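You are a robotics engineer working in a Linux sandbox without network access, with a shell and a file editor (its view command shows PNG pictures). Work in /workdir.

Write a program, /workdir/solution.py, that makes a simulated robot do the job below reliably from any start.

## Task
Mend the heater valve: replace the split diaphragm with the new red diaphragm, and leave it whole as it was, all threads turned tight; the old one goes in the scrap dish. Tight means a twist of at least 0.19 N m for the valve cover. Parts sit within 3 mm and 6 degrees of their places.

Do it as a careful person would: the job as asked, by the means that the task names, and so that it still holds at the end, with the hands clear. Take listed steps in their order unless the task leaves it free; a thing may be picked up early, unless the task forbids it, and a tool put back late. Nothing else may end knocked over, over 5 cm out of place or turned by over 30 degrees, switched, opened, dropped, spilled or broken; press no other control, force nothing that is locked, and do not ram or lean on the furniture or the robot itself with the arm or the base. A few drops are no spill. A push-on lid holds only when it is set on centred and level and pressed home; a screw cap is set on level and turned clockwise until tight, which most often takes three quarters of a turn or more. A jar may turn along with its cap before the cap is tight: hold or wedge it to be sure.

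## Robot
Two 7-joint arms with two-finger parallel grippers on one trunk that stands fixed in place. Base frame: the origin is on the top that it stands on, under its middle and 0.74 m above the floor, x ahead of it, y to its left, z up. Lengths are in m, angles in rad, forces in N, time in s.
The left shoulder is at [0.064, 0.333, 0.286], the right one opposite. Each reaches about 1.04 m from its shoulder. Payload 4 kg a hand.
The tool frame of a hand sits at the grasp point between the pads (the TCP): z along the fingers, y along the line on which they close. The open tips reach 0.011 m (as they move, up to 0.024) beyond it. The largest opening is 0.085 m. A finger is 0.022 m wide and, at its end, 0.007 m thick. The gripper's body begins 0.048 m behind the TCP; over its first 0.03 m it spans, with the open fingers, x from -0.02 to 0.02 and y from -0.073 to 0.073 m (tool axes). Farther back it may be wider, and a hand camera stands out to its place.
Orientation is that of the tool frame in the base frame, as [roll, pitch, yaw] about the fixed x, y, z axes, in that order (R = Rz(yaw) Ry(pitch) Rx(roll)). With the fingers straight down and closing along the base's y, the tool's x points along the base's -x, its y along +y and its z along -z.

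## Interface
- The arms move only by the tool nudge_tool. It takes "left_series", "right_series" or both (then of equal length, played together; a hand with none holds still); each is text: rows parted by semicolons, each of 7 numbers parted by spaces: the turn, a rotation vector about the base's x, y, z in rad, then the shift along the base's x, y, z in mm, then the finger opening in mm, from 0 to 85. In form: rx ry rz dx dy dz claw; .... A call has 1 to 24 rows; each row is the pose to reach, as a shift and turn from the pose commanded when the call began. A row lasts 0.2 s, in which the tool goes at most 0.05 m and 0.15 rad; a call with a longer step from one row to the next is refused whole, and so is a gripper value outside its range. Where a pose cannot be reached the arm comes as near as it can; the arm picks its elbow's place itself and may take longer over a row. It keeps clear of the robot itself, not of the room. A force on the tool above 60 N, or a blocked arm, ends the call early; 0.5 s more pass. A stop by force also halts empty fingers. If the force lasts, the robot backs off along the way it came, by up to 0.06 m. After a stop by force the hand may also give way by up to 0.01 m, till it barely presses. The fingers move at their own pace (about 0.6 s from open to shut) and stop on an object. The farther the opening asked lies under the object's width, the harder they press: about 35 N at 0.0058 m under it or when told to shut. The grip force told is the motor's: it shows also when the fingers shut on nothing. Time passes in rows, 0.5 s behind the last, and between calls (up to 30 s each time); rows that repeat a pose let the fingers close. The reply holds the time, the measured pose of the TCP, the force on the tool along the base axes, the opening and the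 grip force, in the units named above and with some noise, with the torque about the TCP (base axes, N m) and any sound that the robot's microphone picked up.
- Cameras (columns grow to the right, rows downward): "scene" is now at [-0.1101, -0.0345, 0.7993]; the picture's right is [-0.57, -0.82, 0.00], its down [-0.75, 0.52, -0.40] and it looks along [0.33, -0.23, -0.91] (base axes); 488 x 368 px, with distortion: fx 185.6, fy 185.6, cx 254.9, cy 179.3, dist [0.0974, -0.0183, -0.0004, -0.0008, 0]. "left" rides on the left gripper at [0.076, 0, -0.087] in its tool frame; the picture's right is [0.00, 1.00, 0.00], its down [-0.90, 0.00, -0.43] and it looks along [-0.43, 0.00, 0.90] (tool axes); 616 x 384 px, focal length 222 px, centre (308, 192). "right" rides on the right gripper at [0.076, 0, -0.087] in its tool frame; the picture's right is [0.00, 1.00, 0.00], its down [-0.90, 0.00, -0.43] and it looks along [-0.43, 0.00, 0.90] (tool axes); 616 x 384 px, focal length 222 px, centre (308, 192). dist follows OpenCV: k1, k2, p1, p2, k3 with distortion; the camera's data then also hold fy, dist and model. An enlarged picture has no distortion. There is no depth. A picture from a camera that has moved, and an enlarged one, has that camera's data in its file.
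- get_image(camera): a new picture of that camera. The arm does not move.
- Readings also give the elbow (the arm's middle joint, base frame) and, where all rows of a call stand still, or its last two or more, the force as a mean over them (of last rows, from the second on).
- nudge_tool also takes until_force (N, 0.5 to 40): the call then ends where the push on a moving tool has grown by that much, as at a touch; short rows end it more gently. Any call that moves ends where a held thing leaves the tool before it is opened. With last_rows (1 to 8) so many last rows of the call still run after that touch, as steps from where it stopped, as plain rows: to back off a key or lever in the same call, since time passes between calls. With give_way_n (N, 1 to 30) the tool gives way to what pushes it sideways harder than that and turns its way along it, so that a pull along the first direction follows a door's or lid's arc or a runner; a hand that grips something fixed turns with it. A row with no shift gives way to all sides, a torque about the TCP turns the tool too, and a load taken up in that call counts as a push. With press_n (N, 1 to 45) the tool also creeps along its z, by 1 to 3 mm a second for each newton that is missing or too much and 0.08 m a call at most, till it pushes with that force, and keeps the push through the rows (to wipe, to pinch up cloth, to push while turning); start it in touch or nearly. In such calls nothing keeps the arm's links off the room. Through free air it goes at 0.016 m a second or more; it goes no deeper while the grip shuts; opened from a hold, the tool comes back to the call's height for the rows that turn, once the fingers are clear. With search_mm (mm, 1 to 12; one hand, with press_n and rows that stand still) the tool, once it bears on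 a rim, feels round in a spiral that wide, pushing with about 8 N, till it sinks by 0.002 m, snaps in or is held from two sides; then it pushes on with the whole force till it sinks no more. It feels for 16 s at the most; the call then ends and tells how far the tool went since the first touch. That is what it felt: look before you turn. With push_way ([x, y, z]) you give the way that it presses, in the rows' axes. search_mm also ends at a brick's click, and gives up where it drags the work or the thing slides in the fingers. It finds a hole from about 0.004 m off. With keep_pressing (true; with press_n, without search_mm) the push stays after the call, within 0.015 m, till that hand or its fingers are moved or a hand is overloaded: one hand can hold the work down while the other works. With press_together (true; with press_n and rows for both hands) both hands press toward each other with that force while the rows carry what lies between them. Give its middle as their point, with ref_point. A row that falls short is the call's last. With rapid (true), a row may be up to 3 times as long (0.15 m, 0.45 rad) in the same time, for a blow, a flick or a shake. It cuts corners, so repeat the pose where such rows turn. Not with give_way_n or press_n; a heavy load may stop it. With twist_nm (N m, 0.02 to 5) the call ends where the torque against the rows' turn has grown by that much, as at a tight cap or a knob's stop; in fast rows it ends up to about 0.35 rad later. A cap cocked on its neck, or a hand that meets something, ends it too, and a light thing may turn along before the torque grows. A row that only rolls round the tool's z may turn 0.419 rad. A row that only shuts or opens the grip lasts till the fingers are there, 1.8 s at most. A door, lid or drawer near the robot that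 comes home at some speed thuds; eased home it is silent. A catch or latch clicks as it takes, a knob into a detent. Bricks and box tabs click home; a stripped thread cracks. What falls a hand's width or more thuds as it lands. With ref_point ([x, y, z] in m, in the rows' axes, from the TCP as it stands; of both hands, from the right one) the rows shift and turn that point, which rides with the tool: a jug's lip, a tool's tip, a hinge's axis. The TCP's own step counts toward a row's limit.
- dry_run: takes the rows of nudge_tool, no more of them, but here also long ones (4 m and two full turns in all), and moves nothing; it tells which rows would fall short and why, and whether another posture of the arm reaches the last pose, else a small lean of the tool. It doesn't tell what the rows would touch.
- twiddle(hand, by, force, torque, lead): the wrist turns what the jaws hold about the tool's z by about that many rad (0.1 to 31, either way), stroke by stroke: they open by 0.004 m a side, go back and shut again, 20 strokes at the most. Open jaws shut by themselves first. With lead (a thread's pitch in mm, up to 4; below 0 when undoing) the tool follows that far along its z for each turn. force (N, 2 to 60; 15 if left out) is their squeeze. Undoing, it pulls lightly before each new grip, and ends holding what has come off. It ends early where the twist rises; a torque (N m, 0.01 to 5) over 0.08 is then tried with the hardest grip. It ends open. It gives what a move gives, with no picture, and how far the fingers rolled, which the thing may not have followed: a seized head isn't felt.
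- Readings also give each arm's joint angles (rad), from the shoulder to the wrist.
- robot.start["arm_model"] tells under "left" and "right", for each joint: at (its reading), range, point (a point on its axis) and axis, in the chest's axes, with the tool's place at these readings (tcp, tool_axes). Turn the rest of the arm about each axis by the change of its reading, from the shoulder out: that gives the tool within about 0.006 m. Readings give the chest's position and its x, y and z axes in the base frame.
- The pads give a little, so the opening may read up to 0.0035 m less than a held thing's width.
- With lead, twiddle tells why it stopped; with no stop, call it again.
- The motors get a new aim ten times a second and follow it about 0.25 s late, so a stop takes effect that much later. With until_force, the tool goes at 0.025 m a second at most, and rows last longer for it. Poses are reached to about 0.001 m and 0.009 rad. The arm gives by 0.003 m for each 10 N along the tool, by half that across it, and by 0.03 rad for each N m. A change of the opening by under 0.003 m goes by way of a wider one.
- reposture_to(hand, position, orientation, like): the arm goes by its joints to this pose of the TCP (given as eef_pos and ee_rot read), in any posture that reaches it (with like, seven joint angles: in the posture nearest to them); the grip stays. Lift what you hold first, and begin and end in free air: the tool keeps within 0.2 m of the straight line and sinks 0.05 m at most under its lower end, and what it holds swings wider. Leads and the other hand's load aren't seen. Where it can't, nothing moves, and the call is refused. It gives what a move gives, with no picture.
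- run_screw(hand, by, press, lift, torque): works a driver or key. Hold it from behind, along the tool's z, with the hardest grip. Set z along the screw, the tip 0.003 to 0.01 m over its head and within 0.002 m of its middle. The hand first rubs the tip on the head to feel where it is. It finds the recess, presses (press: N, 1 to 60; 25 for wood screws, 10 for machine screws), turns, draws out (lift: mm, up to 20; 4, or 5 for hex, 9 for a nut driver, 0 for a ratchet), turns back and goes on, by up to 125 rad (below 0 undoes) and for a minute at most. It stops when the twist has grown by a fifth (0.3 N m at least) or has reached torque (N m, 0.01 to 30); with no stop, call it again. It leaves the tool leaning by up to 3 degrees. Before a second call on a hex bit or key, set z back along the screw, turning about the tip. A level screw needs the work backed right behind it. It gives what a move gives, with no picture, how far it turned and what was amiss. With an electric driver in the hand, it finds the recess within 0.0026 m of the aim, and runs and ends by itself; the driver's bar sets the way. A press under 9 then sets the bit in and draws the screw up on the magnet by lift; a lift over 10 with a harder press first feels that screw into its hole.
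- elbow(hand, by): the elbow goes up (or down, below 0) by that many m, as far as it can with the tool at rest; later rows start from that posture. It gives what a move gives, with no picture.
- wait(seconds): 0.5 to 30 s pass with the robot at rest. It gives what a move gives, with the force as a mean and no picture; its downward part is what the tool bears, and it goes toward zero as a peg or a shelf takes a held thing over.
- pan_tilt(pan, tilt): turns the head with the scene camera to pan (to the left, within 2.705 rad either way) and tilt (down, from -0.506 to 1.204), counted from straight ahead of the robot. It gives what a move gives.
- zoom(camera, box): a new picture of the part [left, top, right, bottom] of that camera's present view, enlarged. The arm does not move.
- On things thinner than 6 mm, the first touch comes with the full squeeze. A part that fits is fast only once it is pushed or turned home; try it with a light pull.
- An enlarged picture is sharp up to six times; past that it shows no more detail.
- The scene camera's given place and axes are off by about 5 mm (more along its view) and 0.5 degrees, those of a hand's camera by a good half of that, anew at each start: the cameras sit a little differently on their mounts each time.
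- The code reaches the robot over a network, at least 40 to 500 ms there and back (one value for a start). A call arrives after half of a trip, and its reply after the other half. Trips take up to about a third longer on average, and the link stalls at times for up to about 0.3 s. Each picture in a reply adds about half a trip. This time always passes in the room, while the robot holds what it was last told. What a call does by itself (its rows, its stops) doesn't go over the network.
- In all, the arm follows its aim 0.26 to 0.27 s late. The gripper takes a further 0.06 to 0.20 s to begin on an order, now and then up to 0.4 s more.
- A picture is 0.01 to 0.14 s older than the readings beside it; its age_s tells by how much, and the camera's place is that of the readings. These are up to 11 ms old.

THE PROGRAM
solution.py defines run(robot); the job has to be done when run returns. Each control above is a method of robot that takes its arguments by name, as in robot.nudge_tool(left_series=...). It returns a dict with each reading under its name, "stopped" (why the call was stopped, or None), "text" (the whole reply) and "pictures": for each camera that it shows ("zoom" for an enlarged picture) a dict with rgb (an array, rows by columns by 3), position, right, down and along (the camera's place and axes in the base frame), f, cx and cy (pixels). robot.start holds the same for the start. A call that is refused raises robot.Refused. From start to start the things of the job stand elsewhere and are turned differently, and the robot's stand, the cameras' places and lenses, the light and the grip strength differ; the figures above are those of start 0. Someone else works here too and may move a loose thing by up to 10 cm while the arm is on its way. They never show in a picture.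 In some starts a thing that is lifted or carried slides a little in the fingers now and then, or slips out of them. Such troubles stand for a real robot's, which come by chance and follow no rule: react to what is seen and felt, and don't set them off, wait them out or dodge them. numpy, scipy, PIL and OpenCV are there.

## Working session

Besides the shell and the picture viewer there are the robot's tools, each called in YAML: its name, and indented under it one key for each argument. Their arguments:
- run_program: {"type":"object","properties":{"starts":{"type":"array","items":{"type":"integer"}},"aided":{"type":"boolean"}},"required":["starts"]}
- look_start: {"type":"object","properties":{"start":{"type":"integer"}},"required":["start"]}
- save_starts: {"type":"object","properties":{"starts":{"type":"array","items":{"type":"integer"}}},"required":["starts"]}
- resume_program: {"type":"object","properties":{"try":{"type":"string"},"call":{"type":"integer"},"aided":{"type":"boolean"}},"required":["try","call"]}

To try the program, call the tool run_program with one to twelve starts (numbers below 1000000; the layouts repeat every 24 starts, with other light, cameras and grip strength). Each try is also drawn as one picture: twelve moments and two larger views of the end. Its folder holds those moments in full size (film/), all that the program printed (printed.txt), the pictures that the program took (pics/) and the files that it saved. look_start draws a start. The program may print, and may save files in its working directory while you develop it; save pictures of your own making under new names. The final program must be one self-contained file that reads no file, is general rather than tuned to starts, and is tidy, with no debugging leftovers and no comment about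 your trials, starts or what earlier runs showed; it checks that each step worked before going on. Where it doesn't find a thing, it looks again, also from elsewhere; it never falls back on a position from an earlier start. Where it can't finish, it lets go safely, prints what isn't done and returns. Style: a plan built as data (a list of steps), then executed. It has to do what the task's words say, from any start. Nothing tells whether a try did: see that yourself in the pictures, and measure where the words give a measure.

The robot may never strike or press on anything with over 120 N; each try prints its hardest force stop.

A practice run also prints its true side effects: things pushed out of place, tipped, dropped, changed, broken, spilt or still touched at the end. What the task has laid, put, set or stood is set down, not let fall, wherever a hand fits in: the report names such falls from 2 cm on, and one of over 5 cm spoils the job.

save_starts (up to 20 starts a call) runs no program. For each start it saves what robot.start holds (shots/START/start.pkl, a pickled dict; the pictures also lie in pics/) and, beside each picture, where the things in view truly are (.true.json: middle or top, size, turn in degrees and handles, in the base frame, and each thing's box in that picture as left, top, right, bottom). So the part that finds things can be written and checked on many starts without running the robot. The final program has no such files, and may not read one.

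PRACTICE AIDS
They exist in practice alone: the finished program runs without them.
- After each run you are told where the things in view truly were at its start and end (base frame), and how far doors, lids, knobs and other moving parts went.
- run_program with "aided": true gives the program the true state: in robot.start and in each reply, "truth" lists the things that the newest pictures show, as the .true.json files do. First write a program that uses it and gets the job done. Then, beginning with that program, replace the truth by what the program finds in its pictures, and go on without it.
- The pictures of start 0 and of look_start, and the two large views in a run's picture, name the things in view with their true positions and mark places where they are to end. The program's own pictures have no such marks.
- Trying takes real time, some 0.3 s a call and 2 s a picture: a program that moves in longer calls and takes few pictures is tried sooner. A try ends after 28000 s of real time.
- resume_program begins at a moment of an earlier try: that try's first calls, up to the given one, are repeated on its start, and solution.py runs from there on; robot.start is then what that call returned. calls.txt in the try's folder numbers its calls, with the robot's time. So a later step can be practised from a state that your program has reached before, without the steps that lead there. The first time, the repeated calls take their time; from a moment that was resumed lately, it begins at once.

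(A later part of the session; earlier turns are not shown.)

View /tmp/p1.png

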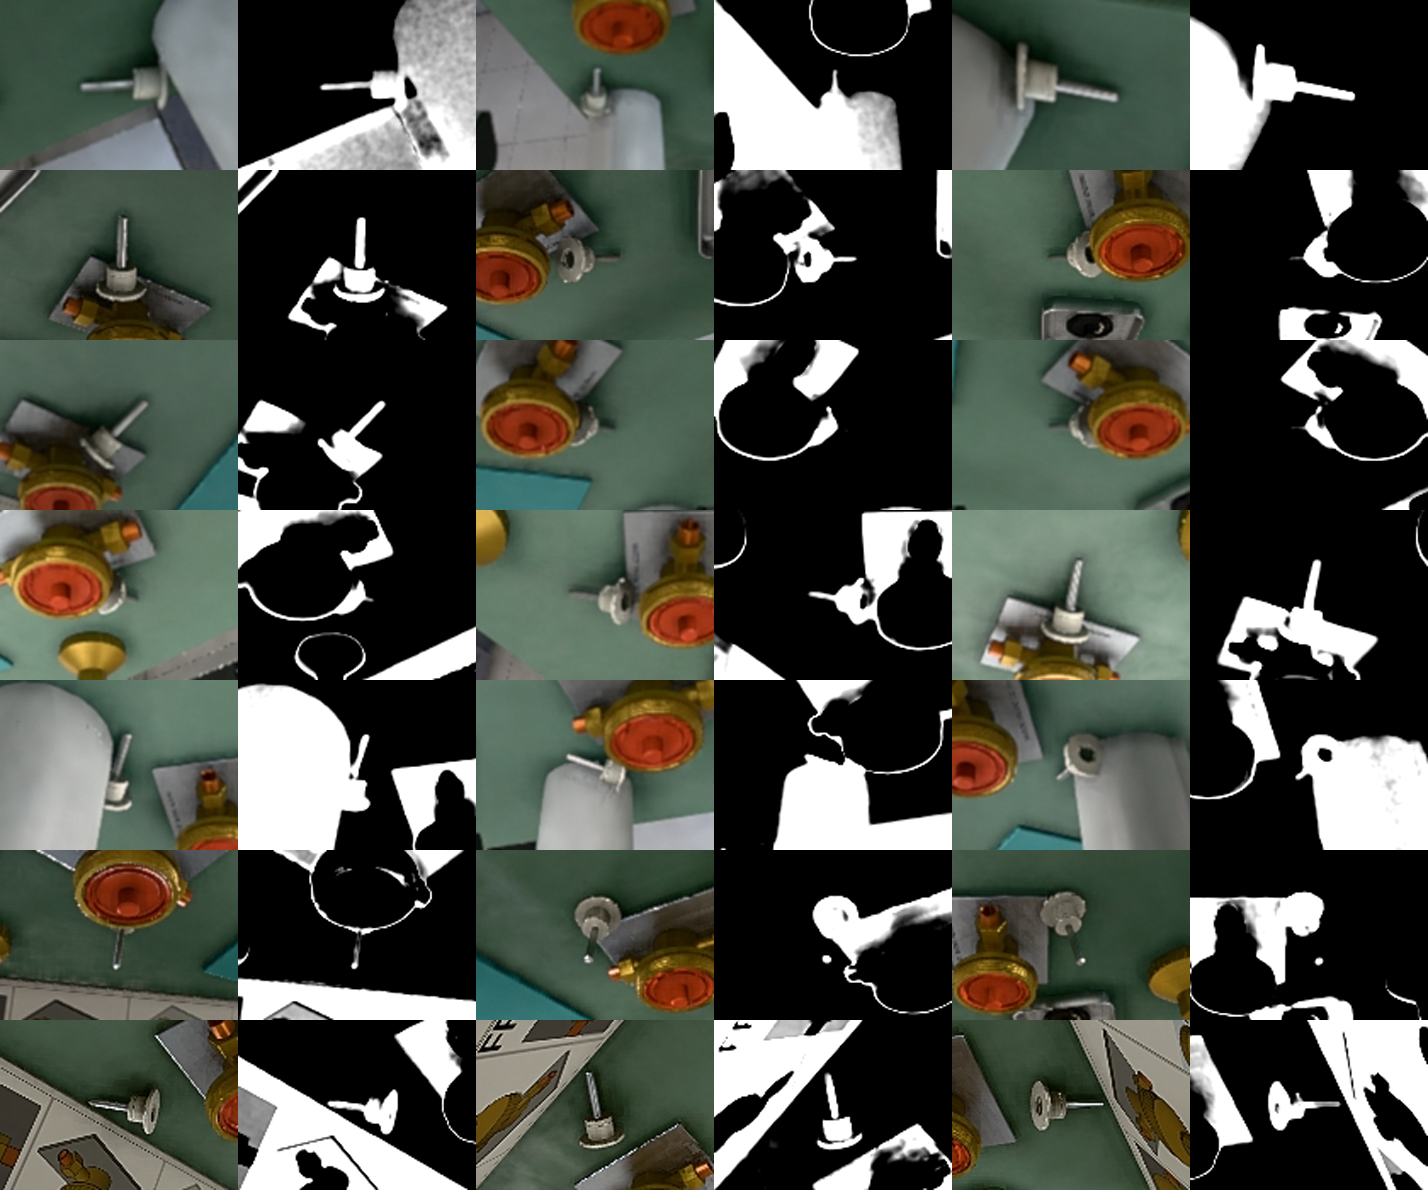

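```bash
cd /workdir && ls && ls dev src && wc -l src/*.py && cat src/00_head.py src/10_parts.py
```

```text
build.sh
dev
mont.py
pics
runs
shots
show_starts.py
solution.py
src
start0
dev:
cols.py
data.py
drop.py
drop2.py
drop3.py
e1.py
e2.py
e3.py
e4.py
e5.py
e6.py
e7.py
e8.py
e9.py
ed.py
exp1.py
exp_loose.py
exp_top.py
face.py
fake.py
hooks.py
inject.py
lg.sh
lib0.py
maps.py
moved.py
ov.py
qr.py
solution_v38.py
src_v41
sum.sh
t_b.py
t_c2.py
t_cal.py
t_circ.py
t_d.py
t_false.py
t_find.py
t_fl.py
t_geo.py
t_h.py
t_pin.py
t_s.py
t_s2.py
t_tour.py
t_w.py
t_w2.py
t_w3.py
t_w4.py
t_x.py
tr.sh
vis.py
yaws.py

src:
00_head.py
10_parts.py
20_vision.py
40_arm.py
50_job.py
   88 src/00_head.py
   91 src/10_parts.py
  352 src/20_vision.py
  362 src/40_arm.py
  842 src/50_job.py
 1735 total
"""Mend the heater valve: open it, swap the diaphragm, and close it tight again.

One hand does the work and sees with its own camera.  Lengths are in m, angles in rad.
A pose is a pair (point, axes): a place, and a 3 x 3 matrix with the axes as its columns.
"""
from collections import namedtuple
from contextlib import suppress
from itertools import product

import cv2
import numpy as np
from scipy import ndimage
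from scipy.optimize import least_squares
from scipy.spatial.transform import Rotation, Slerp

UP = np.array([0.0, 0.0, 1.0])
TURN = 2 * np.pi


class Trouble(Exception):
    """A step did not work out; it may be tried again."""


# ---------------------------------------------------------------- geometry

def length(v):
    return np.linalg.norm(v, axis=-1)


def unit(v):
    return v / np.maximum(length(v), 1e-12)[..., None]


def dot(a, b):
    return (a * b).sum(-1)


def wrap(angle, period=TURN):
    return (angle + period / 2) % period - period / 2


def heading(yaw):
    """Level unit vectors that point along yaw."""
    return np.stack([np.cos(yaw), np.sin(yaw), 0 * np.asarray(yaw)], -1)


def turn_by(vector):
    return Rotation.from_rotvec(vector).as_matrix()


def turn_of(axes):
    return Rotation.from_matrix(axes).as_rotvec()


def tipped_to(axis):
    """The least turn that takes the vertical to this axis."""
    normal = np.cross(UP, axis) + [1e-9, 0.0, 0.0]
    return turn_by(unit(normal) * np.arctan2(length(normal), axis[..., 2])[..., None])


def tilt_of(axis):
    return float(np.arccos(np.clip(axis[2], -1, 1)))


def compose(a, b):
    return a[0] + (a[1] @ b[0][..., None])[..., 0], a[1] @ b[1]


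def invert(pose):
    return -pose[1].T @ pose[0], pose[1].T


def raised(pose, by):
    return pose[0] + by * UP, pose[1]


def hand_axes(yaw, lean):
    """Tool axes with a level closing line, the camera on the side of yaw, and the wrist
    leaning toward that side by lean."""
    yaw, lean = np.broadcast_arrays(yaw, lean)
    side, c, s = heading(yaw), np.cos(lean)[..., None], np.sin(lean)[..., None]
    x, z = c * side - s * UP, -s * side - c * UP
    return np.stack([x, np.cross(z, x), z], -1)


def yaw_and_lean(axes):
    yaw = np.arctan2(axes[..., 0, 1], -axes[..., 1, 1])
    return yaw, np.arctan2(-dot(axes[..., 2], heading(yaw)), -axes[..., 2, 2])

# ---------------------------------------------------------------- the things

# A round part, measured from the middle of its foot.
#   edges: circles at which a shade ends, as (shade, radius, height on the side that faces the
#          camera, height on the far side, +1 if the shade lies inside and -1 if outside)
#   posts: upright cylinders (radius, bottom, top) that make it up; the last one is gripped
#   seat:  height of its foot in the valve;  bite: height down to which the pads may reach
#   guide: the last length of its way into the valve, on which it can no longer go astray
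Part = namedtuple("Part", "name edges posts seat bite guide", defaults=(None, None, 0.0008))
UNSEEN = np.nan

COVER = Part("valve cover", (("yellow", 0.0378, 0.0012, 0.0141, 1), ("light", 0.0035, 0.0545, 0.0545, -1)),
             ((0.0375, 0.0, 0.014), (0.026, 0.014, 0.031), (0.0155, 0.031, 0.054)), 0.045, 0.036)
PIN = Part("push pin", (("white", 0.01845, 0.0017, 0.003, 1),),
           ((0.0185, 0.0, 0.003), (0.0105, 0.003, 0.019), (0.003, 0.019, 0.056)), 0.053, 0.023, 0.007)
NEW = Part("red diaphragm", (("red", 0.028, 0.0024, 0.005, 1),),
           ((0.028, 0.0, 0.005), (0.007, 0.005, 0.018)), 0.050, 0.0075)
OLD = NEW._replace(name="split diaphragm", edges=(("black", *NEW.edges[0][1:]),))

# The shut valve is known by its cover, the open one by its rim and what lies within.
SHUT = Part("valve", (("yellow", 0.0378, UNSEEN, 0.0594, 1),), ((0.0375, 0.0, 0.076), (0.0155, 0.076, 0.099)))
WHOLE = SHUT._replace(edges=(("yellow", 0.0378, 0.046, 0.0594, 1), ("yellow", 0.003, UNSEEN, 0.1076, -1)))
RIM = ("brass", 0.0332, UNSEEN, 0.056, 1)
EMPTY = Part("valve", (RIM, ("brass", 0.02165, 0.051, 0.051, -1)), ((0.035, 0.0, 0.05), (0.007, 0.05, 0.068)))
WORN = EMPTY._replace(edges=(RIM, ("brass", 0.02845, 0.0546, 0.0549, -1)))
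MENDED = EMPTY._replace(edges=(RIM, ("brass", 0.029, 0.0562, 0.0545, -1)))
DISH = Part("scrap dish", None, ((0.072, 0.0, 0.02),))

# The things that have the shade of a part.
LOOKALIKES = {PIN.name: ("valve", DISH.name), COVER.name: ("valve",), DISH.name: ("valve",)}

SURFACES = {"table": 0.0, "mat": 0.008}
PLATE_RADIUS, PLATE_HEIGHT, RIM_HEIGHT = 0.075, 0.035, 0.056
THREAD_LENGTH, THREAD_PITCH = 0.005, 0.002
DISH_SIDE, DISH_FLOOR = 0.11, 0.004

# The leaflet stands on a foot and leans back.  Its drawings (across, up the slope, radius)
# have the colours of the real parts.
LEAFLET_WIDTH, LEAFLET_DEPTH, LEAFLET_SLOPE, LEAFLET_LEAN = 0.42, 0.193, 0.305, np.pi / 6
LEAFLET_DRAWINGS = np.array([[0.134, 0.064, 0.03], [0.0, 0.082, 0.022], [-0.135, 0.082, 0.012],
                             [0.0, 0.229, 0.008], [-0.128, 0.195, 0.008]])
LEAFLET_BLANKS = np.array([[u, s] for u in (-0.195, -0.066, 0.06, 0.195) for s in (0.012, 0.14, 0.19, 0.235)])
FACE = turn_by([-LEAFLET_LEAN, 0, 0])


def leaflet_distance(leaflet, points):
    """Distance of points from the leaflet, whose pose is the middle of its front edge."""
    u, v, z = np.moveaxis((points - leaflet[0]) @ leaflet[1], -1, 0)
    front = z * np.sin(LEAFLET_LEAN) - v * np.cos(LEAFLET_LEAN)
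    top = LEAFLET_SLOPE * np.cos(LEAFLET_LEAN)
    section = np.maximum(np.maximum(front, -v), np.maximum(v - LEAFLET_DEPTH, z - top))
    side = np.abs(u) - LEAFLET_WIDTH / 2
    return np.hypot(np.maximum(section, 0), np.maximum(side, 0)) + np.minimum(np.maximum(section, side), 0)


def height_of(part):
    return part.posts[-1][2]


def boxes_of(posts):
    return np.array([[[-radius, -radius, bottom], [radius, radius, top]] for radius, bottom, top in posts])


def tip_reach(opening):
    """How far the fingertips stand out beyond the TCP."""
    return 0.0235 - 0.0125 * (opening / 0.085) ** 2


def finger_boxes(opening):
    """Boxes in the tool frame that enclose what the camera sees of its own gripper."""
    half, reach = opening / 2, tip_reach(opening)
    one = np.array([[[-0.012, half - 0.001, -0.05], [0.012, half + 0.0085, reach + 0.0005]],
                    [[-0.012, half, -0.05], [0.012, half + 0.016, reach - 0.007]],
                    [[-0.02, half, -0.08], [0.02, 0.04 + 0.9 * half, reach - 0.046]]])
    return np.vstack([one, np.sort(one * [1, -1, 1], axis=1), [[[-0.04, -0.075, -0.08], [0.018, 0.075, -0.05]]]])


def hidden(eye, points, screens):
    """Which points are screened from the eye; each named screen is a pose with boxes in it."""
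    found = np.zeros(points.shape[:-1], bool)
    for (origin, axes), boxes in screens.values():
        start = (eye - origin) @ axes
        slowness = 1 / (np.moveaxis((points - eye) @ axes, -1, 0) + 1e-12)
        for low, high in boxes:
            enter, leave = 0.0, 0.995
            for k in range(3):
                a, b = (low[k] - start[k]) * slowness[k], (high[k] - start[k]) * slowness[k]
                enter, leave = np.maximum(enter, np.minimum(a, b)), np.minimum(leave, np.maximum(a, b))
            found |= enter < leave
    return found
```

```bash
cd /workdir && cat src/20_vision.py
```

```text
# ---------------------------------------------------------------- seeing

CELL = 0.004
GRID = np.stack(np.meshgrid(np.arange(-0.25, 0.9, CELL), np.arange(-0.85, 0.85, CELL), [0.0],
                            indexing="ij"), -1)[:, :, 0]
ROUND = heading(np.linspace(0, TURN, 96, endpoint=False))
EDGE_NOISE = 0.0004
TABLE_HUE, STEEL_HUE = (-0.245, -0.155), (0.0, 0.0)


def above(value, limit, softness):
    return np.clip(0.5 + (value - limit) / (2 * softness), 0, 1)


def hues_of(rgb):
    """The hue of each pixel, as the logarithms of red and of blue over green, and its brightness."""
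    smooth = cv2.GaussianBlur(rgb, (0, 0), 0.8) + 4
    return np.log(smooth[..., 0] / smooth[..., 1]), np.log(smooth[..., 2] / smooth[..., 1]), smooth.max(-1)


def white_balance(views, hue):
    """The gains of red, green and blue that bring the surface of about this hue to just that hue."""
    red, blue, light = hues_of(np.vstack([view.rgb for view in views]))
    red, blue = red - hue[0], blue - hue[1]
    chosen = (np.abs(red + blue) < 0.18) & (np.abs(red - blue) < 0.5) & (light > 40) & (light < 235)
    return np.exp([-np.median(red[chosen]), 0, -np.median(blue[chosen])]) if chosen.sum() > 2000 else np.ones(3)


def shades_of(rgb):
    """How far each pixel belongs to each kind of surface, from 0 to 1."""
    red, blue, light = hues_of(rgb)
    lit, dark = above(light, 22, 6), np.clip(0.4 * np.percentile(light, 70), 18, 60)
    green = lit * above(-red - blue, 0.2, 0.06) * above(-red, 0.07, 0.04)
    warm = lit * above(red - blue, 0.65, 0.15) * above(red, 0.03, 0.06)
    teal = above(blue - red, 0.42, 0.1)
    grey = (1 - green) * (1 - warm)
    reddish = above(red, 0.62, 0.15)
    return {"green": green, "table": green * (1 - teal), "mat": green * teal, "warm": warm, "grey": grey,
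            "red": warm * reddish, "brass": warm * (1 - reddish), "light": np.log(light),
            "yellow": above(light, 14, 4) * above(-blue, 0.42, 0.14) * (1 - reddish),
            "white": (1 - warm) * above(red, -0.07, 0.035) * above(light, 60, 12),
            "black": (1 - green) * above(np.log(dark), np.log(light), 0.25)}


def sample(image, pixels):
    flat = pixels.reshape(-1, 2) - 0.5
    return ndimage.map_coordinates(image, flat.T[::-1], order=1, mode="nearest").reshape(pixels.shape[:-1])


def shifted(pose, motion):
    """The pose, shifted by the first three numbers and turned by the last three, in its own axes."""
    return compose(pose, (motion[:3], turn_by(motion[3:])))


class View:
    """A picture with its camera.  The gains take out the camera's colour cast, and the mount tells
    how it truly sits, as a small motion."""

    def __init__(self, picture, gains, mount, screens):
        self.rgb = (picture["rgb"] * gains).astype(np.float32)
        self.shades = shades_of(self.rgb)
        self.told = (np.array(picture["position"]),
                     np.array([picture["right"], picture["down"], picture["along"]]).T)
        self.focal, self.centre = picture["f"], np.array([picture["cx"], picture["cy"]])
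        self.mount, self.screens = mount, screens

    @property
    def camera(self):
        return shifted(self.told, self.mount)

    def project(self, points, mount=None):
        """Pixels of points, and the size of a pixel there."""
        place, axes = self.camera if mount is None else shifted(self.told, mount)
        local = (points - place) @ axes
        size = np.maximum(local[..., 2], 1e-6) / self.focal
        return self.centre + local[..., :2] / size[..., None], size

    def sees(self, points, screens=None):
        pixels = self.project(points)[0]
        inside = ((pixels > 3) & (pixels < np.array(self.rgb.shape[1::-1]) - 3)).all(-1)
        inside[inside] = ~hidden(self.camera[0], points[inside], {**self.screens, **(screens or {})})
        return inside

    def shade_at(self, shade, points):
        """The shade at the points, zero where they are not seen, and where they are seen."""
        seen = self.sees(points)
        values = np.zeros(seen.shape, np.float32)
        values[seen] = sample(self.shades[shade], self.project(points[seen])[0])
        return values, seen.astype(np.float32)

    def outline(self, part, pose, reach):
        """Looks for the part's edges within reach of where this pose puts them."""
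        eye = (self.camera[0] - pose[0]) @ pose[1]
        local, outward, shades = [], [], []
        for shade, radius, near, far, sign in part.edges:
            height = np.where(ROUND @ eye > radius, near, far)
            chosen = np.isfinite(height) & (np.arange(len(ROUND)) % (1 if radius > 0.01 else 4) == 0)
            local.append((radius * ROUND + height[:, None] * UP)[chosen])
            outward.append(sign * ROUND[chosen])
            shades += [shade] * chosen.sum()
        local, outward = np.vstack(local), np.vstack(outward)
        seen = self.sees(pose[0] + local @ pose[1].T, {part.name: (pose, boxes_of(part.posts[-1:]))})
        local, outward, shades = local[seen], outward[seen], np.array(shades)[seen]
        if not seen.any():
            return Outline(local, outward[:, :2], outward[:, :2], 0)

        pixels, size = self.project(pose[0] + local @ pose[1].T)
        along, out = (self.project(pose[0] + (local + 1e-5 * way) @ pose[1].T)[0] - pixels
                      for way in (np.cross(UP, outward), outward))
        normals = unit(along[:, ::-1] * [1, -1])
        normals *= np.sign(dot(normals, out))[:, None]
        span, band = int(reach / size.mean()) + 2, int(np.clip(0.0008 / size.mean(), 2, 5))
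        steps = np.arange(-span - 2 * band, span + 2 * band + 1.0)
        lines = pixels[:, None] + steps[:, None] * normals[:, None]
        values = sum(sample(self.shades[shade], lines) * (shades == shade)[:, None] for shade in set(shades))
        mean = ndimage.uniform_filter1d(values, 2 * band - 1)
        middle = np.arange(2 * band, len(steps) - 2 * band)
        fall = mean[:, middle - band] - mean[:, middle + band]
        best = middle[np.argmax(fall - 0.2 * np.abs(steps[middle]) / span, 1)]
        rows = np.arange(len(best))
        found = fall[rows, best - middle[0]] > 0.5

        # The edge lies where the colour is half way from the inner one to the outer one.
        close = lines[rows[:, None], best[:, None] + np.arange(-2 * band, 2 * band + 1)]
        colours = np.stack([sample(self.rgb[..., k], close) for k in range(3)], -1)
        inner, outer = colours[:, :band].mean(1), colours[:, -band:].mean(1)
        contrast = (inner - outer)[:, None]
        share = dot(colours[:, band:-band] - outer[:, None], contrast) / (dot(contrast, contrast) + 1)
        offsets = steps[best] - band - 0.5 + np.clip(share, 0, 1).sum(1)
        places = pixels + offsets[:, None] * normals
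        return Outline(local[found], places[found], normals[found], len(found))

    def misfit(self, outline, pose, mount=None):
        """How far, in m, the edges found lie from where this pose puts them."""
        pixels, size = self.project(pose[0] + outline.local @ pose[1].T, mount)
        return dot(pixels - outline.pixels, outline.normals) * size


# Edge points found: on the part, in the picture, their normals, and how many points were in sight.
Outline = namedtuple("Outline", "local pixels normals sought")


def solve(errors, first):
    """Finds the numbers, each expected near zero within one, that leave the least errors."""
    def residuals(numbers):
        scaled = errors(numbers) / EDGE_NOISE
        return np.concatenate([np.sign(scaled) * np.sqrt(np.log1p(scaled ** 2)), numbers])
    return least_squares(residuals, first, max_nfev=25).x


def agreement(part, view, pose):
    """The share of the part's edges that the picture shows where this pose puts it."""
    outline = view.outline(part, pose, 0.001)
    return (np.abs(view.misfit(outline, pose)) < 0.0007).sum() / max(outline.sought, 20)


def fit(part, views, frame, slack, within=None, reaches=(0.007, 0.004, 0.002, 0.001)):
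    """Fits the part to its edges by moving a frame, in which it lies, by about slack (six numbers).
    Gives its pose and how well the pictures agree with that."""
    def pose_at(numbers):
        moved = shifted(frame, numbers * slack)
        return moved if within is None else compose(moved, within)

    numbers = np.zeros(6)
    for reach in reaches:
        outlines = [view.outline(part, pose_at(numbers), reach) for view in views]
        numbers = solve(lambda x: np.concatenate([view.misfit(outline, pose_at(x))
                                                  for view, outline in zip(views, outlines)]), numbers)
    pose = pose_at(numbers)
    return pose, min(agreement(part, view, pose) for view in views)


def flats_of(view, top):
    """The yaw of the narrowest grip on the cover's eight-sided boss, which lies midway between the
    directions of the edges that are seen round its top."""
    ticks = np.arange(-0.02, 0.02, 0.00025)
    offsets = np.stack(np.meshgrid(ticks, ticks, [0.0], indexing="ij"), -1)[:, :, 0]
    light = sample(view.shades["light"], view.project(top + offsets)[0])
    across, along = (ndimage.gaussian_filter(light, 1.5, order) for order in ((1, 0), (0, 1)))
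    slope = across + 1j * along
    outward = np.cos(np.angle(slope) - np.arctan2(offsets[..., 1], offsets[..., 0])) ** 2 > 0.8
    chosen = outward & (np.abs(length(offsets) - 0.016) < 0.0022) & view.sees(top + offsets)
    return float(np.angle(-(np.abs(slope) * np.exp(8j * np.angle(slope)))[chosen].sum()) / 8)


def calibrate(views, valve):
    """Finds how the camera sits on the hand, from views of the whole valve standing still."""
    slack = np.array([0.003] * 3 + [0.006] * 3 + [0.02] * 2)
    poses = [fit(WHOLE, [view], fit(SHUT, [view], valve, FREE)[0], FREE, reaches=(0.002, 0.001))[0] for view in views]
    outlines = [view.outline(WHOLE, pose, 0.001) for view, pose in zip(views, poses)]

    def pose_at(numbers):
        return valve[0] + np.append(numbers[6:] * slack[6:], 0), valve[1]

    def errors(numbers):
        return np.concatenate([view.misfit(outline, pose_at(numbers), numbers[:6] * slack[:6])
                               for view, outline in zip(views, outlines)])

    rough = least_squares(lambda x: np.append(errors(x) / EDGE_NOISE, x), np.zeros(8), loss="soft_l1").x
    numbers = solve(errors, rough)
    return numbers[:6] * slack[:6], pose_at(numbers), float(np.median(np.abs(errors(numbers))))


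SLIDING = np.array([0.02, 0.02, 0.0, 0.0, 0.0, 0.0])
FREE = np.array([0.02, 0.02, 0.01, 0.0, 0.0, 0.0])
TUMBLING = np.array([0.02, 0.02, 0.01, 0.2, 0.2, 0.0])
SLIPPING = np.array([0.004, 0.0005, 0.004, 0.0, 0.06, 0.0])


def matches(views, shade, height, patterns):
    """For each place on the table, how well the shade at this height fits the best of the patterns,
    in the mean of the views that show it.  A pattern is a list of (mask, weight)."""
    maps = [view.shade_at(shade, GRID + height * UP) for view in views]
    best = 0
    for pattern in patterns:
        total = count = 0
        for values, seen in maps:
            score, shown = 0, True
            for mask, weight in pattern:
                kernel = (mask / mask.sum()).astype(np.float32)
                amount, share = (cv2.filter2D(layer, -1, kernel, borderType=cv2.BORDER_CONSTANT)
                                 for layer in (values, seen))
                score = score + weight * amount / np.maximum(share, 0.01)
                shown = shown & (share > 0.5)
            total, count = total + shown * score, count + shown
        best = np.maximum(best, total / np.maximum(count, 1))
    return best


PATCH = np.stack(np.meshgrid(*[np.arange(-24, 25) * CELL] * 2, indexing="ij"), -1)


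def peaks(score, least):
    """The places where the score peaks above this value, as (score, place)."""
    tops = (score == ndimage.maximum_filter(score, 11)) & (score > least)
    return list(zip(score[tops], GRID[tops]))


def spot_part(views, part, feet, least):
    """Likely places of the part's foot, at any of these heights, as (score, place)."""
    distance, (shade, radius, _, top, _) = length(PATCH), part.edges[0]
    around = (distance > radius + 0.005) & (distance < radius + 0.015)
    pattern = [(distance < radius - 0.002, 1.0), (around, -1.0)]
    if RIM in part.edges:
        pattern = [(np.abs(distance - 0.031) < 0.003, 1.2), (distance < 0.017, -0.8), (around, -0.5)]
    return [(score, place + foot * UP) for foot in feet
            for score, place in peaks(matches(views, shade, foot + top - 0.002, [pattern]), least)]


def spot_dish(views):
    """Likely places of the dish: a grey square, at the height of its rim, with the table all round."""
    sides = [np.abs(PATCH @ turn_by(yaw * UP)[:2, :2]).max(-1) - DISH_SIDE / 2
             for yaw in np.arange(0, TURN / 4, TURN / 32)]
    patterns = [[(side < -0.001, 1.0), ((side > 0) & (side < 0.012), -1.0)] for side in sides]
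    return peaks(matches(views, "grey", height_of(DISH), patterns), 0.55)


def climb(scores, guesses, moves, steps, kept):
    """Improves the best guesses by moves of these sizes in turn; gives the very best, and its score."""
    for step in steps:
        guesses = np.unique(guesses.round(6), axis=0)
        guesses = (guesses[np.argsort(-scores(guesses))[:kept], None] + step * moves).reshape(-1, moves.shape[1])
    final = scores(guesses)
    return guesses[np.argmax(final)], final.max()


def overlap(shade, view, place, cell):
    """Gives a function that tells how well solids cover the shade that the view shows round the place,
    from 0 to 1.  A solid is given by the corner points of each of its posts."""
    ticks = np.arange(-0.06, 0.06, cell)
    right, down, _ = view.camera[1].T
    values, seen = view.shade_at(shade, place + ticks[:, None, None] * down + ticks[:, None] * right)
    pixel, size = view.project(place)

    def scores(solids):
        corners = np.clip(((view.project(solids)[0] - pixel) * size - ticks[0]) / cell, -500, 500)
        drawn = np.zeros((len(solids), *seen.shape), np.uint8)
        for canvas, posts in zip(drawn, (16 * corners).astype(np.int32)):
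            for post in posts:
                cv2.fillConvexPoly(canvas, cv2.convexHull(post), 1, shift=4)
        both, covered = (drawn.reshape(len(solids), -1) @ layer.ravel() for layer in (values, seen))
        return both / (covered + values.sum() - both + 1)

    return scores


def fit_solid(part, views, place):
    """Finds, by its silhouettes, a part that may lie any way up near the place.  It is likelier to rest
    on a surface that is seen round it, and upright.  Gives its pose and a score up to 1."""
    middle = height_of(part) / 3 * UP
    rings = np.array([np.vstack([radius * ROUND[::6] + z * UP for z in ends]) for radius, *ends in part.posts]) - middle
    moves = np.vstack([np.zeros(6), np.eye(6), -np.eye(6)]) * [1, 1, 1, 40, 40, 40]
    mat = np.mean([view.shade_at("mat", place * [1, 1, 0] + 0.04 * ROUND)[0] for view in views])
    floors = [height for height, near in zip(SURFACES.values(), (mat < 0.6, mat > 0.15)) if near]

    def improve(starts, cell, steps):
        """Climbs from each start, which is a place for the middle and an axis; gives the best first."""
        tests = [overlap(part.edges[0][0], view, starts[0][:3], cell) for view in views]

        def scores(guesses):
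            solids = guesses[:, None, None, :3] + np.einsum("nij,pkj->npki", tipped_to(guesses[:, 3:]), rings)
            afloat = np.abs(solids[..., 2].min((1, 2))[:, None] - floors).min(1)
            return (np.mean([test(solids) for test in tests], 0)
                    - 10 * np.clip(afloat - 0.001, 0, 0.01) + 0.015 * (unit(guesses[:, 3:])[:, 2] > 0.97))

        return sorted((climb(scores, start[None], moves, steps, 1) for start in starts), key=lambda end: -end[1])

    axes = [UP, -UP] + [np.sin(tilt) * heading(yaw) + np.cos(tilt) * UP
                        for tilt in (0.9, 1.8, 2.6) for yaw in np.arange(0, TURN - 0.3, 0.75 / np.sin(tilt))]
    rough = improve([np.append(place + middle, axis) for axis in axes], 0.002, np.repeat([0.006, 0.003], 5))
    best, score = improve([guess for guess, _ in rough[:10]], 0.001, np.repeat([0.0015, 0.0007], 7))[0]
    axes = tipped_to(best[3:])
    return (best[:3] - axes @ middle, axes), score


def find_leaflet(views):
    """Finds the leaflet by its drawings, its paper and the table before it; None if none is seen."""
    def on_face(places):
        return np.insert(places, 1, 0, axis=-1) @ FACE.T

    drawn = on_face((LEAFLET_DRAWINGS[:, None, :2] + LEAFLET_DRAWINGS[:, None, 2:] * ROUND[::16, :2]).reshape(-1, 2))
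    edge = np.linspace(-0.2, 0.2, 11)[:, None] * [1, 0, 0]
    samples = [("warm", drawn), ("grey", on_face(LEAFLET_BLANKS)), ("green", edge - [0, 0.012, 0]),
               ("grey", edge + on_face(np.array([0, 0.012])))]

    def scores(places):
        axes = turn_by(places[:, 2:] * UP)
        total = 1
        for shade, local in samples:
            points = places[:, None] * [1, 1, 0] + np.einsum("nij,kj->nki", axes, local)
            hits = sights = 0
            for view in views:
                before = dot(view.camera[0] - points[:, 0], axes @ FACE[:, 1]) < 0
                values, seen = view.shade_at(shade, points)
                hits, sights = hits + before * values.sum(1), sights + before * seen.sum(1)
            total = total * hits / (sights + 0.15 * len(local))
        return total

    guesses = [np.zeros((1, 3))]
    yaws = np.linspace(0, TURN, 60, endpoint=False)
    for view in views:
        _, _, stats, centres = cv2.connectedComponentsWithStats((view.shades["warm"] > 0.5).astype(np.uint8))
        place, axes = view.camera
        for index in 1 + np.argsort(-stats[1:, cv2.CC_STAT_AREA])[:6]:
            ray = axes @ np.append((centres[index] - view.centre) / view.focal, 1)
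            for drawing in on_face(LEAFLET_DRAWINGS[:, :2]):
                point = place + ray * (drawing[2] - place[2]) / min(ray[2], -0.05)
                guesses.append((point - turn_by(yaws[:, None] * UP) @ drawing) * [1, 1, 0] + yaws[:, None] * UP)
    moves = np.stack(np.meshgrid(*[[-1, 0, 1]] * 3), -1).reshape(-1, 3) * [1, 1, 5]
    best, score = climb(scores, np.vstack(guesses), moves, (0.012, 0.008, 0.004, 0.002), 40)
    return (best * [1, 1, 0], turn_by(best[2] * UP)) if score > 0.35 else None
```

```bash
cd /workdir && cat src/40_arm.py
```

```text
# ---------------------------------------------------------------- the arm and its room

# Balls (x, y, z, radius in the tool frame) that enclose the hand and the wrist.
HAND_BALLS = np.array([
    [0, -0.048, -0.035, 0.020], [0, 0.048, -0.035, 0.020],
    [0, -0.048, -0.065, 0.026], [0, 0.048, -0.065, 0.026],
    [0, 0, -0.085, 0.045], [0, 0, -0.130, 0.046], [-0.052, 0, -0.085, 0.030],
    [0.080, -0.010, -0.085, 0.025], [0.080, 0.010, -0.085, 0.025],
    [0.055, -0.028, -0.150, 0.028], [0.055, 0.028, -0.150, 0.028],
    [0, 0, -0.180, 0.048], [0, 0, -0.240, 0.052], [0, 0, -0.310, 0.062]])
# The camera mast between the arms, as upright posts (x, y, radius, bottom, top).
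MAST = [(0.0, 0.0, 0.055, 0.0, 0.12), (0.04, 0.0, 0.04, 0.05, 0.12), (-0.07, 0.0, 0.045, 0.05, 0.14),
        (-0.01, 0.0, 0.035, 0.0, 0.40), (-0.05, 0.0, 0.06, 0.40, 0.90)]
LINK_RADIUS, CLEARANCE = 0.055, 0.012
PARK_RADIUS, PARK_HEIGHT = 0.35, 0.38
DETOURS = (np.array([[0.0, 0.0], [0.05, 0.0], [0.1, 0.0]]), 0.1 * ROUND[::12, :2], 0.2 * ROUND[::12, :2])
ROW_SHIFT, ROW_TURN = 0.04, 0.125
ARM_GIVE = 0.00033
WIDE_OPEN, SHUT_TIGHT = 0.085, 0.0
ORIGIN = (np.zeros(3), np.eye(3))


def strides_along(points, axes, step):
    """How many rows each stride from one pose to the next needs, with rows of this length."""
    spins = length(turn_of(axes[1:] @ axes[:-1].transpose(0, 2, 1)))
    return np.maximum(length(np.diff(points, axis=0)) / step, spins / ROW_TURN) + 1e-6


class Room:
    """What the arm must keep off: upright posts, the leaflet and the table."""

    def __init__(self):
        self.fixed = list(MAST)
        self.things = {}
        self.leaflet = None

    def distance(self, points, skip=()):
        posts = np.array(self.fixed + [post for name, own in self.things.items()
                                       if name not in skip for post in own])
        x, y, z = (points[..., k, None] for k in range(3))
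        across = np.sqrt((x - posts[:, 0]) ** 2 + (y - posts[:, 1]) ** 2) - posts[:, 2]
        along = np.maximum(z - posts[:, 4], posts[:, 3] - z)
        outside = np.sqrt(np.maximum(across, 0) ** 2 + np.maximum(along, 0) ** 2)
        nearest = (outside + np.minimum(np.maximum(across, along), 0)).min(-1)
        if self.leaflet is not None:
            nearest = np.minimum(nearest, leaflet_distance(self.leaflet, points) - 0.008)
        return nearest

    def screens(self):
        """What hides the table from a camera."""
        boxes = np.array([[[x - 0.9 * r, y - 0.9 * r, bottom], [x + 0.9 * r, y + 0.9 * r, top]]
                          for x, y, r, bottom, top in self.fixed])
        screens = {"robot": (ORIGIN, boxes)}
        if self.leaflet is not None:
            half = LEAFLET_WIDTH / 2 + 0.012
            screens["leaflet"] = ((self.leaflet[0], self.leaflet[1] @ FACE),
                                  [[[-half, 0, -0.01], [half, 0.01, LEAFLET_SLOPE + 0.012]]])
            screens["its foot"] = (self.leaflet, [[[-half, -0.008, -0.01], [half, LEAFLET_DEPTH + 0.01, 0.005]]])
        return screens


class Arm:
    """One arm: its readings, its commanded pose, what it holds, and what poses suit it."""

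    def __init__(self, robot, hand, room):
        self.robot, self.hand, self.room = robot, hand, room
        model = robot.start["arm_model"][hand]
        joints = np.array(model["point"]) + robot.start["chest position"]
        self.shoulder = np.array([*joints[0, :2], joints[1, 2]])
        self.upper = length(joints[3] - joints[1])
        self.fore = length(joints[5] - joints[3])
        self.wrist = length(np.array(model["tcp"]) - model["point"][5])
        self.roll_sign = np.sign(np.array(model["axis"][6]) @ np.array(model["tool_axes"])[:, 2])
        room.fixed += [(*self.shoulder[:2], 0.050, 0.0, 0.20), (*self.shoulder[:2], 0.068, 0.20, 0.35)]
        self.reply = robot.start
        self.aim = self.pose
        self.first_place = np.array(self.bearing(self.aim[0]))
        self.park_bearing = 0.7 * self.first_place[1]
        self.opening = WIDE_OPEN
        self.held = self.in_hand = self.held_width = self.lost = None
        self.gains, self.mount = np.ones(3), np.zeros(6)
        self.gains *= white_balance([self.view(robot.start["pictures"][hand])], TABLE_HUE)
        self.first_view = self.view(robot.start["pictures"][hand])
        self.camera = compose(invert(self.pose), self.first_view.told)

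    # -- readings

    def read(self, name):
        return np.array(self.reply[f"{self.hand}_{name}"])

    @property
    def pose(self):
        return self.read("eef_pos"), Rotation.from_euler("xyz", self.read("ee_rot")).as_matrix()

    @property
    def width(self):
        return float(self.read("grip_width"))

    @property
    def force(self):
        return self.read("wrist_force")

    @property
    def foot(self):
        """Where the foot of the held part is."""
        return compose(self.pose, self.in_hand)[0]

    @property
    def sag(self):
        """How far the held part could slide down and still be in the fingers."""
        top = self.in_hand[0] + height_of(self.held) * self.in_hand[1][:, 2]
        return max(tip_reach(self.held_width) - top[2], 0.004)

    @property
    def carry_height(self):
        return self.sag + 0.014

    def is_at(self, pose, within):
        """Whether the tool, out to a span from its TCP, is at this pose."""
        point, axes = self.pose
        return max(length(point - pose[0]), 0.14 * length(turn_of(axes.T @ pose[1]))) < within

    def twist_about(self, point):
        """The torque on the hand about the vertical through this point."""
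        return float((self.read("moment") + np.cross(self.pose[0] - point, self.force))[2])

    # -- pictures

    def own_screens(self, pose):
        screens = {"fingers": (pose, finger_boxes(self.width))}
        if self.held:
            screens[self.held.name] = compose(pose, self.in_hand), boxes_of(self.held.posts)
        return screens

    def view(self, picture):
        return View(picture, self.gains, self.mount, {**self.room.screens(), **self.own_screens(self.pose)})

    def look(self):
        return self.view(self.robot.get_image(camera=self.hand)["pictures"][self.hand])

    def pixels_of(self, points):
        """Where points given in the tool frame lie in the camera's picture."""
        local = (points - self.camera[0]) @ self.camera[1]
        return self.first_view.centre + self.first_view.focal * local[..., :2] / np.maximum(local[..., 2:], 1e-6)

    def zoom(self, points):
        """An enlarged picture that takes in these points."""
        size = np.array(self.first_view.rgb.shape[1::-1])
        pixels = self.pixels_of((points - self.pose[0]) @ self.pose[1])
        low, high = pixels.min(0), pixels.max(0)
        half = size * np.clip(((high - low) / size).max(), 1 / 6, 0.9) / 2
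        middle = np.clip((low + high) / 2, half, size - half)
        box = [int(value) for value in (*(middle - half), *(middle + half))]
        return self.view(self.robot.zoom(camera=self.hand, box=box)["pictures"]["zoom"])

    def sight(self, points, axes, targets):
        """For each tool pose, which of the targets its camera sees."""
        local = np.einsum("nkj,nji->nki", targets - points[:, None], axes)
        pixels, size = self.pixels_of(local), np.array(self.first_view.rgb.shape[1::-1])
        return ((pixels > 20) & (pixels < size - 20)).all(-1) & ~hidden(self.camera[0], local, self.own_screens(ORIGIN))

    # -- judging poses

    def bearing(self, points):
        """Distance and direction of points from the arm's foot."""
        offset = points[..., :2] - self.shoulder[:2]
        return length(offset), np.arctan2(offset[..., 1], offset[..., 0])

    def over(self, radius, bearing, height):
        return self.shoulder * [1, 1, 0] + np.expand_dims(radius, -1) * heading(bearing) + np.multiply.outer(height, UP)

    def parked(self, roll, forward=0.0):
        """A pose high over the table, with the hand turned by roll.  It is drawn back, or lies forward of
        that by a share of the way to where the hand first stood; to the sides there may be walls."""
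        park = np.array([PARK_RADIUS, self.park_bearing])
        radius, bearing = park + forward * (self.first_place - park)
        return self.over(radius, bearing, PARK_HEIGHT), hand_axes(bearing + roll, 0.0)

    def strain(self, points, axes, skip=(), opening=None):
        """For each tool pose: 0 if it is easy to reach, elbow up, and clear of everything;
        about 1 where a joint's limit or an obstacle is met."""
        z = axes[..., 2] + 0 * points
        wrist = points - self.wrist * z
        offset = wrist - self.shoulder
        span, level = length(offset), length(offset[..., :2])
        out = unit(offset * [1, 1, 0])
        across = np.cross(UP, out)
        bend = np.arccos(np.clip((self.upper ** 2 + span ** 2 - self.fore ** 2) / (2 * self.upper * span), -1, 1))
        rise = np.arctan2(offset[..., 2], level) + bend
        elbow = self.shoulder + self.upper * (np.cos(rise)[..., None] * out + np.sin(rise)[..., None] * UP)
        forearm = unit(wrist - elbow)
        hinge = unit(np.cross(forearm, z))
        flex, twist, roll = np.arccos(np.clip([dot(forearm, z), dot(hinge, across), -dot(hinge, axes[..., 1])], -1, 1))

        links = np.stack([elbow, (elbow + wrist) / 2, (self.shoulder + 2 * elbow) / 3], -2)
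        gap = np.minimum(self.hand_gap(points, axes, skip, opening),
                         self.room.distance(links, skip).min(-1) - LINK_RADIUS)
        if self.room.leaflet is not None:
            # Behind a leaning hand the elbow may swing out and down by as much.
            for way in (-1, 1):
                swing = way * length(z[..., :2])[..., None] * across - (1 + z[..., 2:]) * UP
                swung = elbow + self.upper * np.sin(bend)[..., None] * swing
                links = np.stack([swung, (swung + wrist) / 2], -2)
                gap = np.minimum(gap, leaflet_distance(self.room.leaflet, links).min(-1) - LINK_RADIUS)

        excess = [(0.260 - span) / 0.016, (span - 0.705) / 0.025, (0.15 - level) / 0.06, (-0.5 - out[..., 0]) / 0.3,
                  (0.35 - flex) / 0.25, (flex - 1.8) / 0.2, (twist - 1.7) / 0.5, (roll - 2.45) / 0.45,
                  1 - gap / CLEARANCE]
        return np.maximum(excess, 0).max(0)

    def hand_gap(self, points, axes, skip, opening):
        """For each tool pose, how far the hand and what it holds keep from the obstacles and the table."""
        half = (self.width if opening is None else opening) / 2 + 0.006
        balls = np.vstack([HAND_BALLS, [[0, -half, 0.006, 0.013], [0, half, 0.006, 0.013]]])
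        if self.held:
            rim = self.held.posts[0][0] * ROUND[::12] - max(self.sag - 0.008, 0) * UP
            balls = np.vstack([balls, np.insert(self.in_hand[0] + rim @ self.in_hand[1].T, 3, 0.002, axis=1)])
        centres = points[..., None, :] + np.einsum("...ij,kj->...ki", axes, balls[:, :3])
        over_table = centres[..., :len(HAND_BALLS), 2] - HAND_BALLS[:, 3] + 0.006
        return np.minimum((self.room.distance(centres, skip) - balls[:, 3]).min(-1), over_table.min(-1))

    def roll_at(self, points, axes):
        """The hand's yaw, counted from straight away from the arm's foot."""
        return wrap(yaw_and_lean(axes)[0] - self.bearing(points)[1])

    @property
    def roll(self):
        """The same for the commanded pose, on the side that the last joint is wound to."""
        wound = -self.roll_sign * self.read("joint angles")[6]
        return wound + wrap(self.roll_at(*self.aim) - wound)

    # -- moving

    def play(self, poses, opening=None, **options):
        """Runs through the poses, a row each; tells why the arm stopped early, if it did."""
        if opening is not None:
            self.opening = min(opening, WIDE_OPEN)
        for first in range(0, len(poses), 24):
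            part = poses[first:first + 24]
            rows = [[*turn_of(axes @ self.aim[1].T), *(1000 * (point - self.aim[0])), 1000 * self.opening]
                    for point, axes in part]
            series = ";".join(" ".join(f"{value:.4f}" for value in row) for row in rows)
            self.reply = self.robot.nudge_tool(**{self.hand + "_series": series}, **options)
            self.aim = self.pose if self.reply["stopped"] or "search_mm" in options else part[-1]
            if "press_n" in options and not self.reply["stopped"]:
                # Pressing has sunk the commanded pose below the tool by as much as the arm gives.
                self.aim = raised(self.aim, self.pose[0][2] - ARM_GIVE * self.force[2] - self.aim[0][2])
            if self.held and (self.width < 0.7 * self.held_width or "left the tool" in str(self.reply["stopped"])):
                self.lost, self.held = self.held, None
                raise Trouble(f"the {self.lost.name} slipped out of the fingers")
            if self.reply["stopped"]:
                return self.reply["stopped"]
        return None

    def line(self, goal, step=ROW_SHIFT):
        """The rows of a straight move to the goal."""
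        shift, spin = goal[0] - self.aim[0], turn_of(goal[1] @ self.aim[1].T)
        count = int(max(1, np.ceil(length(shift) / step), np.ceil(length(spin) / ROW_TURN)))
        return [(self.aim[0] + shift * k / count, turn_by(spin * k / count) @ self.aim[1])
                for k in range(1, count + 1)]

    def move(self, goal, step=ROW_SHIFT, opening=None, **options):
        return self.play(self.line(goal, step), opening, **options)

    def rise_to(self, height, step=ROW_SHIFT):
        self.move(raised(self.aim, max(height - self.aim[0][2], 0)), step)

    def unwind(self):
        """Close to its foot the arm may wind up its shoulder joints; turns them back, high in free air."""
        if abs(self.read("joint angles")[2]) > 1.25:
            self.rise_to(PARK_HEIGHT)
            point, axes = self.parked(0.0)
            self.reply = self.robot.reposture_to(hand=self.hand, position=point.tolist(),
                                                 orientation=Rotation.from_matrix(axes).as_euler("xyz").tolist(),
                                                 like=[-self.park_bearing, 0.1, 0.0, 1.5, 0.0, 1.5, 0.0])
            self.aim = self.pose

    def rest(self, **options):
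        """Plays rows that stand still, which also gives the force as a mean."""
        self.play([self.aim] * 4, **options)

    def fingers(self, opening):
        self.play([self.aim] * 2, opening)

    def route(self, goal, bulge, opening):
        """A way that swings round the arm's foot, bulging outward and sideways, at heights that keep it
        clear, and low with a load.  Gives its cost and its poses."""
        ends = []
        for pose, roll in ((self.aim, self.roll), (goal, self.roll_at(*goal))):
            yaw, lean = yaw_and_lean(pose[1])
            askew = turn_of(hand_axes(yaw, lean).T @ pose[1])
            ends.append(np.array([*self.bearing(pose[0]), roll, lean, *askew]))
        path = np.linspace(*ends, 41)
        path[:, :2] += np.outer(np.sin(np.linspace(0, np.pi, len(path))), bulge / [1, PARK_RADIUS])
        track = self.over(path[:, 0], path[:, 1], 0.0)
        axes = hand_axes(path[:, 1] + path[:, 2], path[:, 3]) @ turn_by(path[:, 4:])
        strides = strides_along(track, axes, ROW_SHIFT) * ROW_SHIFT

        first, last = self.aim[0][2], goal[0][2]
        lowest = min(first, last)
        if self.held:
            lowest = min(lowest, self.carry_height - min((axes @ self.in_hand[0])[:, 2]))
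        heights = np.sort(np.append(np.arange(lowest, 0.45, 0.012), (first, last)))
        points = track[:, None] + heights[:, None] * UP
        toll = 2 + 300 * self.strain(points, axes[:, None], opening=opening) ** 2 + heights * (25 if self.held else -1)
        climb = np.cumsum(toll * np.gradient(heights), 1)
        level = np.searchsorted(heights, first)
        total, came_from = np.abs(climb[0] - climb[0, level]), [np.full(len(heights), level)]
        for k, stride in enumerate(strides, 1):
            options = total + stride * toll[k] + np.abs(climb[k, :, None] - climb[k])
            total = options.min(1)
            came_from.append(options.argmin(1))

        level = np.searchsorted(heights, last)
        cost, cells = total[level], []
        for k in reversed(range(len(path))):
            way = 1 if came_from[k][level] > level else -1
            cells += [(k, index) for index in range(level, came_from[k][level] + way, way)]
            level = came_from[k][level]
        stations, levels = np.array(cells[::-1]).T
        return cost, points[stations, levels], axes[stations]

    def way_to(self, goal, opening):
        """The poses of the best way to the goal; None if none is clear."""
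        ways = []
        for bulges in DETOURS:
            ways += [self.route(goal, bulge, opening) for bulge in bulges]
            _, points, axes = min(ways, key=lambda way: way[0])
            strain = self.strain(points, axes, opening=opening)
            excess = strain.max() - max(strain[0], strain[-1])
            if excess < 0.5:
                break
        return (points, axes) if excess < 1 else None

    def travel(self, goal, opening=None):
        """Goes to the goal by a way that is clear."""
        if not self.is_at(self.aim, 0.004):
            self.aim = self.pose
        way = self.way_to(goal, max(self.width, opening or 0))
        if way is None:
            raise Trouble("there is no clear way")
        points, axes = way
        rows = np.append(0, np.cumsum(strides_along(points, axes, 0.015 if self.held else 0.025)))
        marks = np.interp(np.linspace(0, rows[-1], int(rows[-1]) + 2)[1:], rows, np.arange(len(rows)))
        between = Slerp(np.arange(len(axes)), Rotation.from_matrix(axes))(marks).as_matrix()
        places = np.stack([np.interp(marks, np.arange(len(points)), values) for values in points.T], -1)
        stopped = self.play(list(zip(places, between)), opening)
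        if not stopped and not self.is_at(goal, 0.0016):
            self.aim = self.pose
            stopped = self.move(goal)
        if stopped or not self.is_at(goal, 0.006):
            self.aim = self.pose
            raise Trouble(f"the arm did not get there ({stopped})")

    def settle(self, point):
        """Corrects the commanded pose till the hand stands right over the point."""
        for _ in range(3):
            error = (point - self.pose[0]) * [1, 1, 0]
            if length(error) < 0.0006:
                break
            self.move((self.aim[0] + 0.7 * error, self.aim[1]))
```

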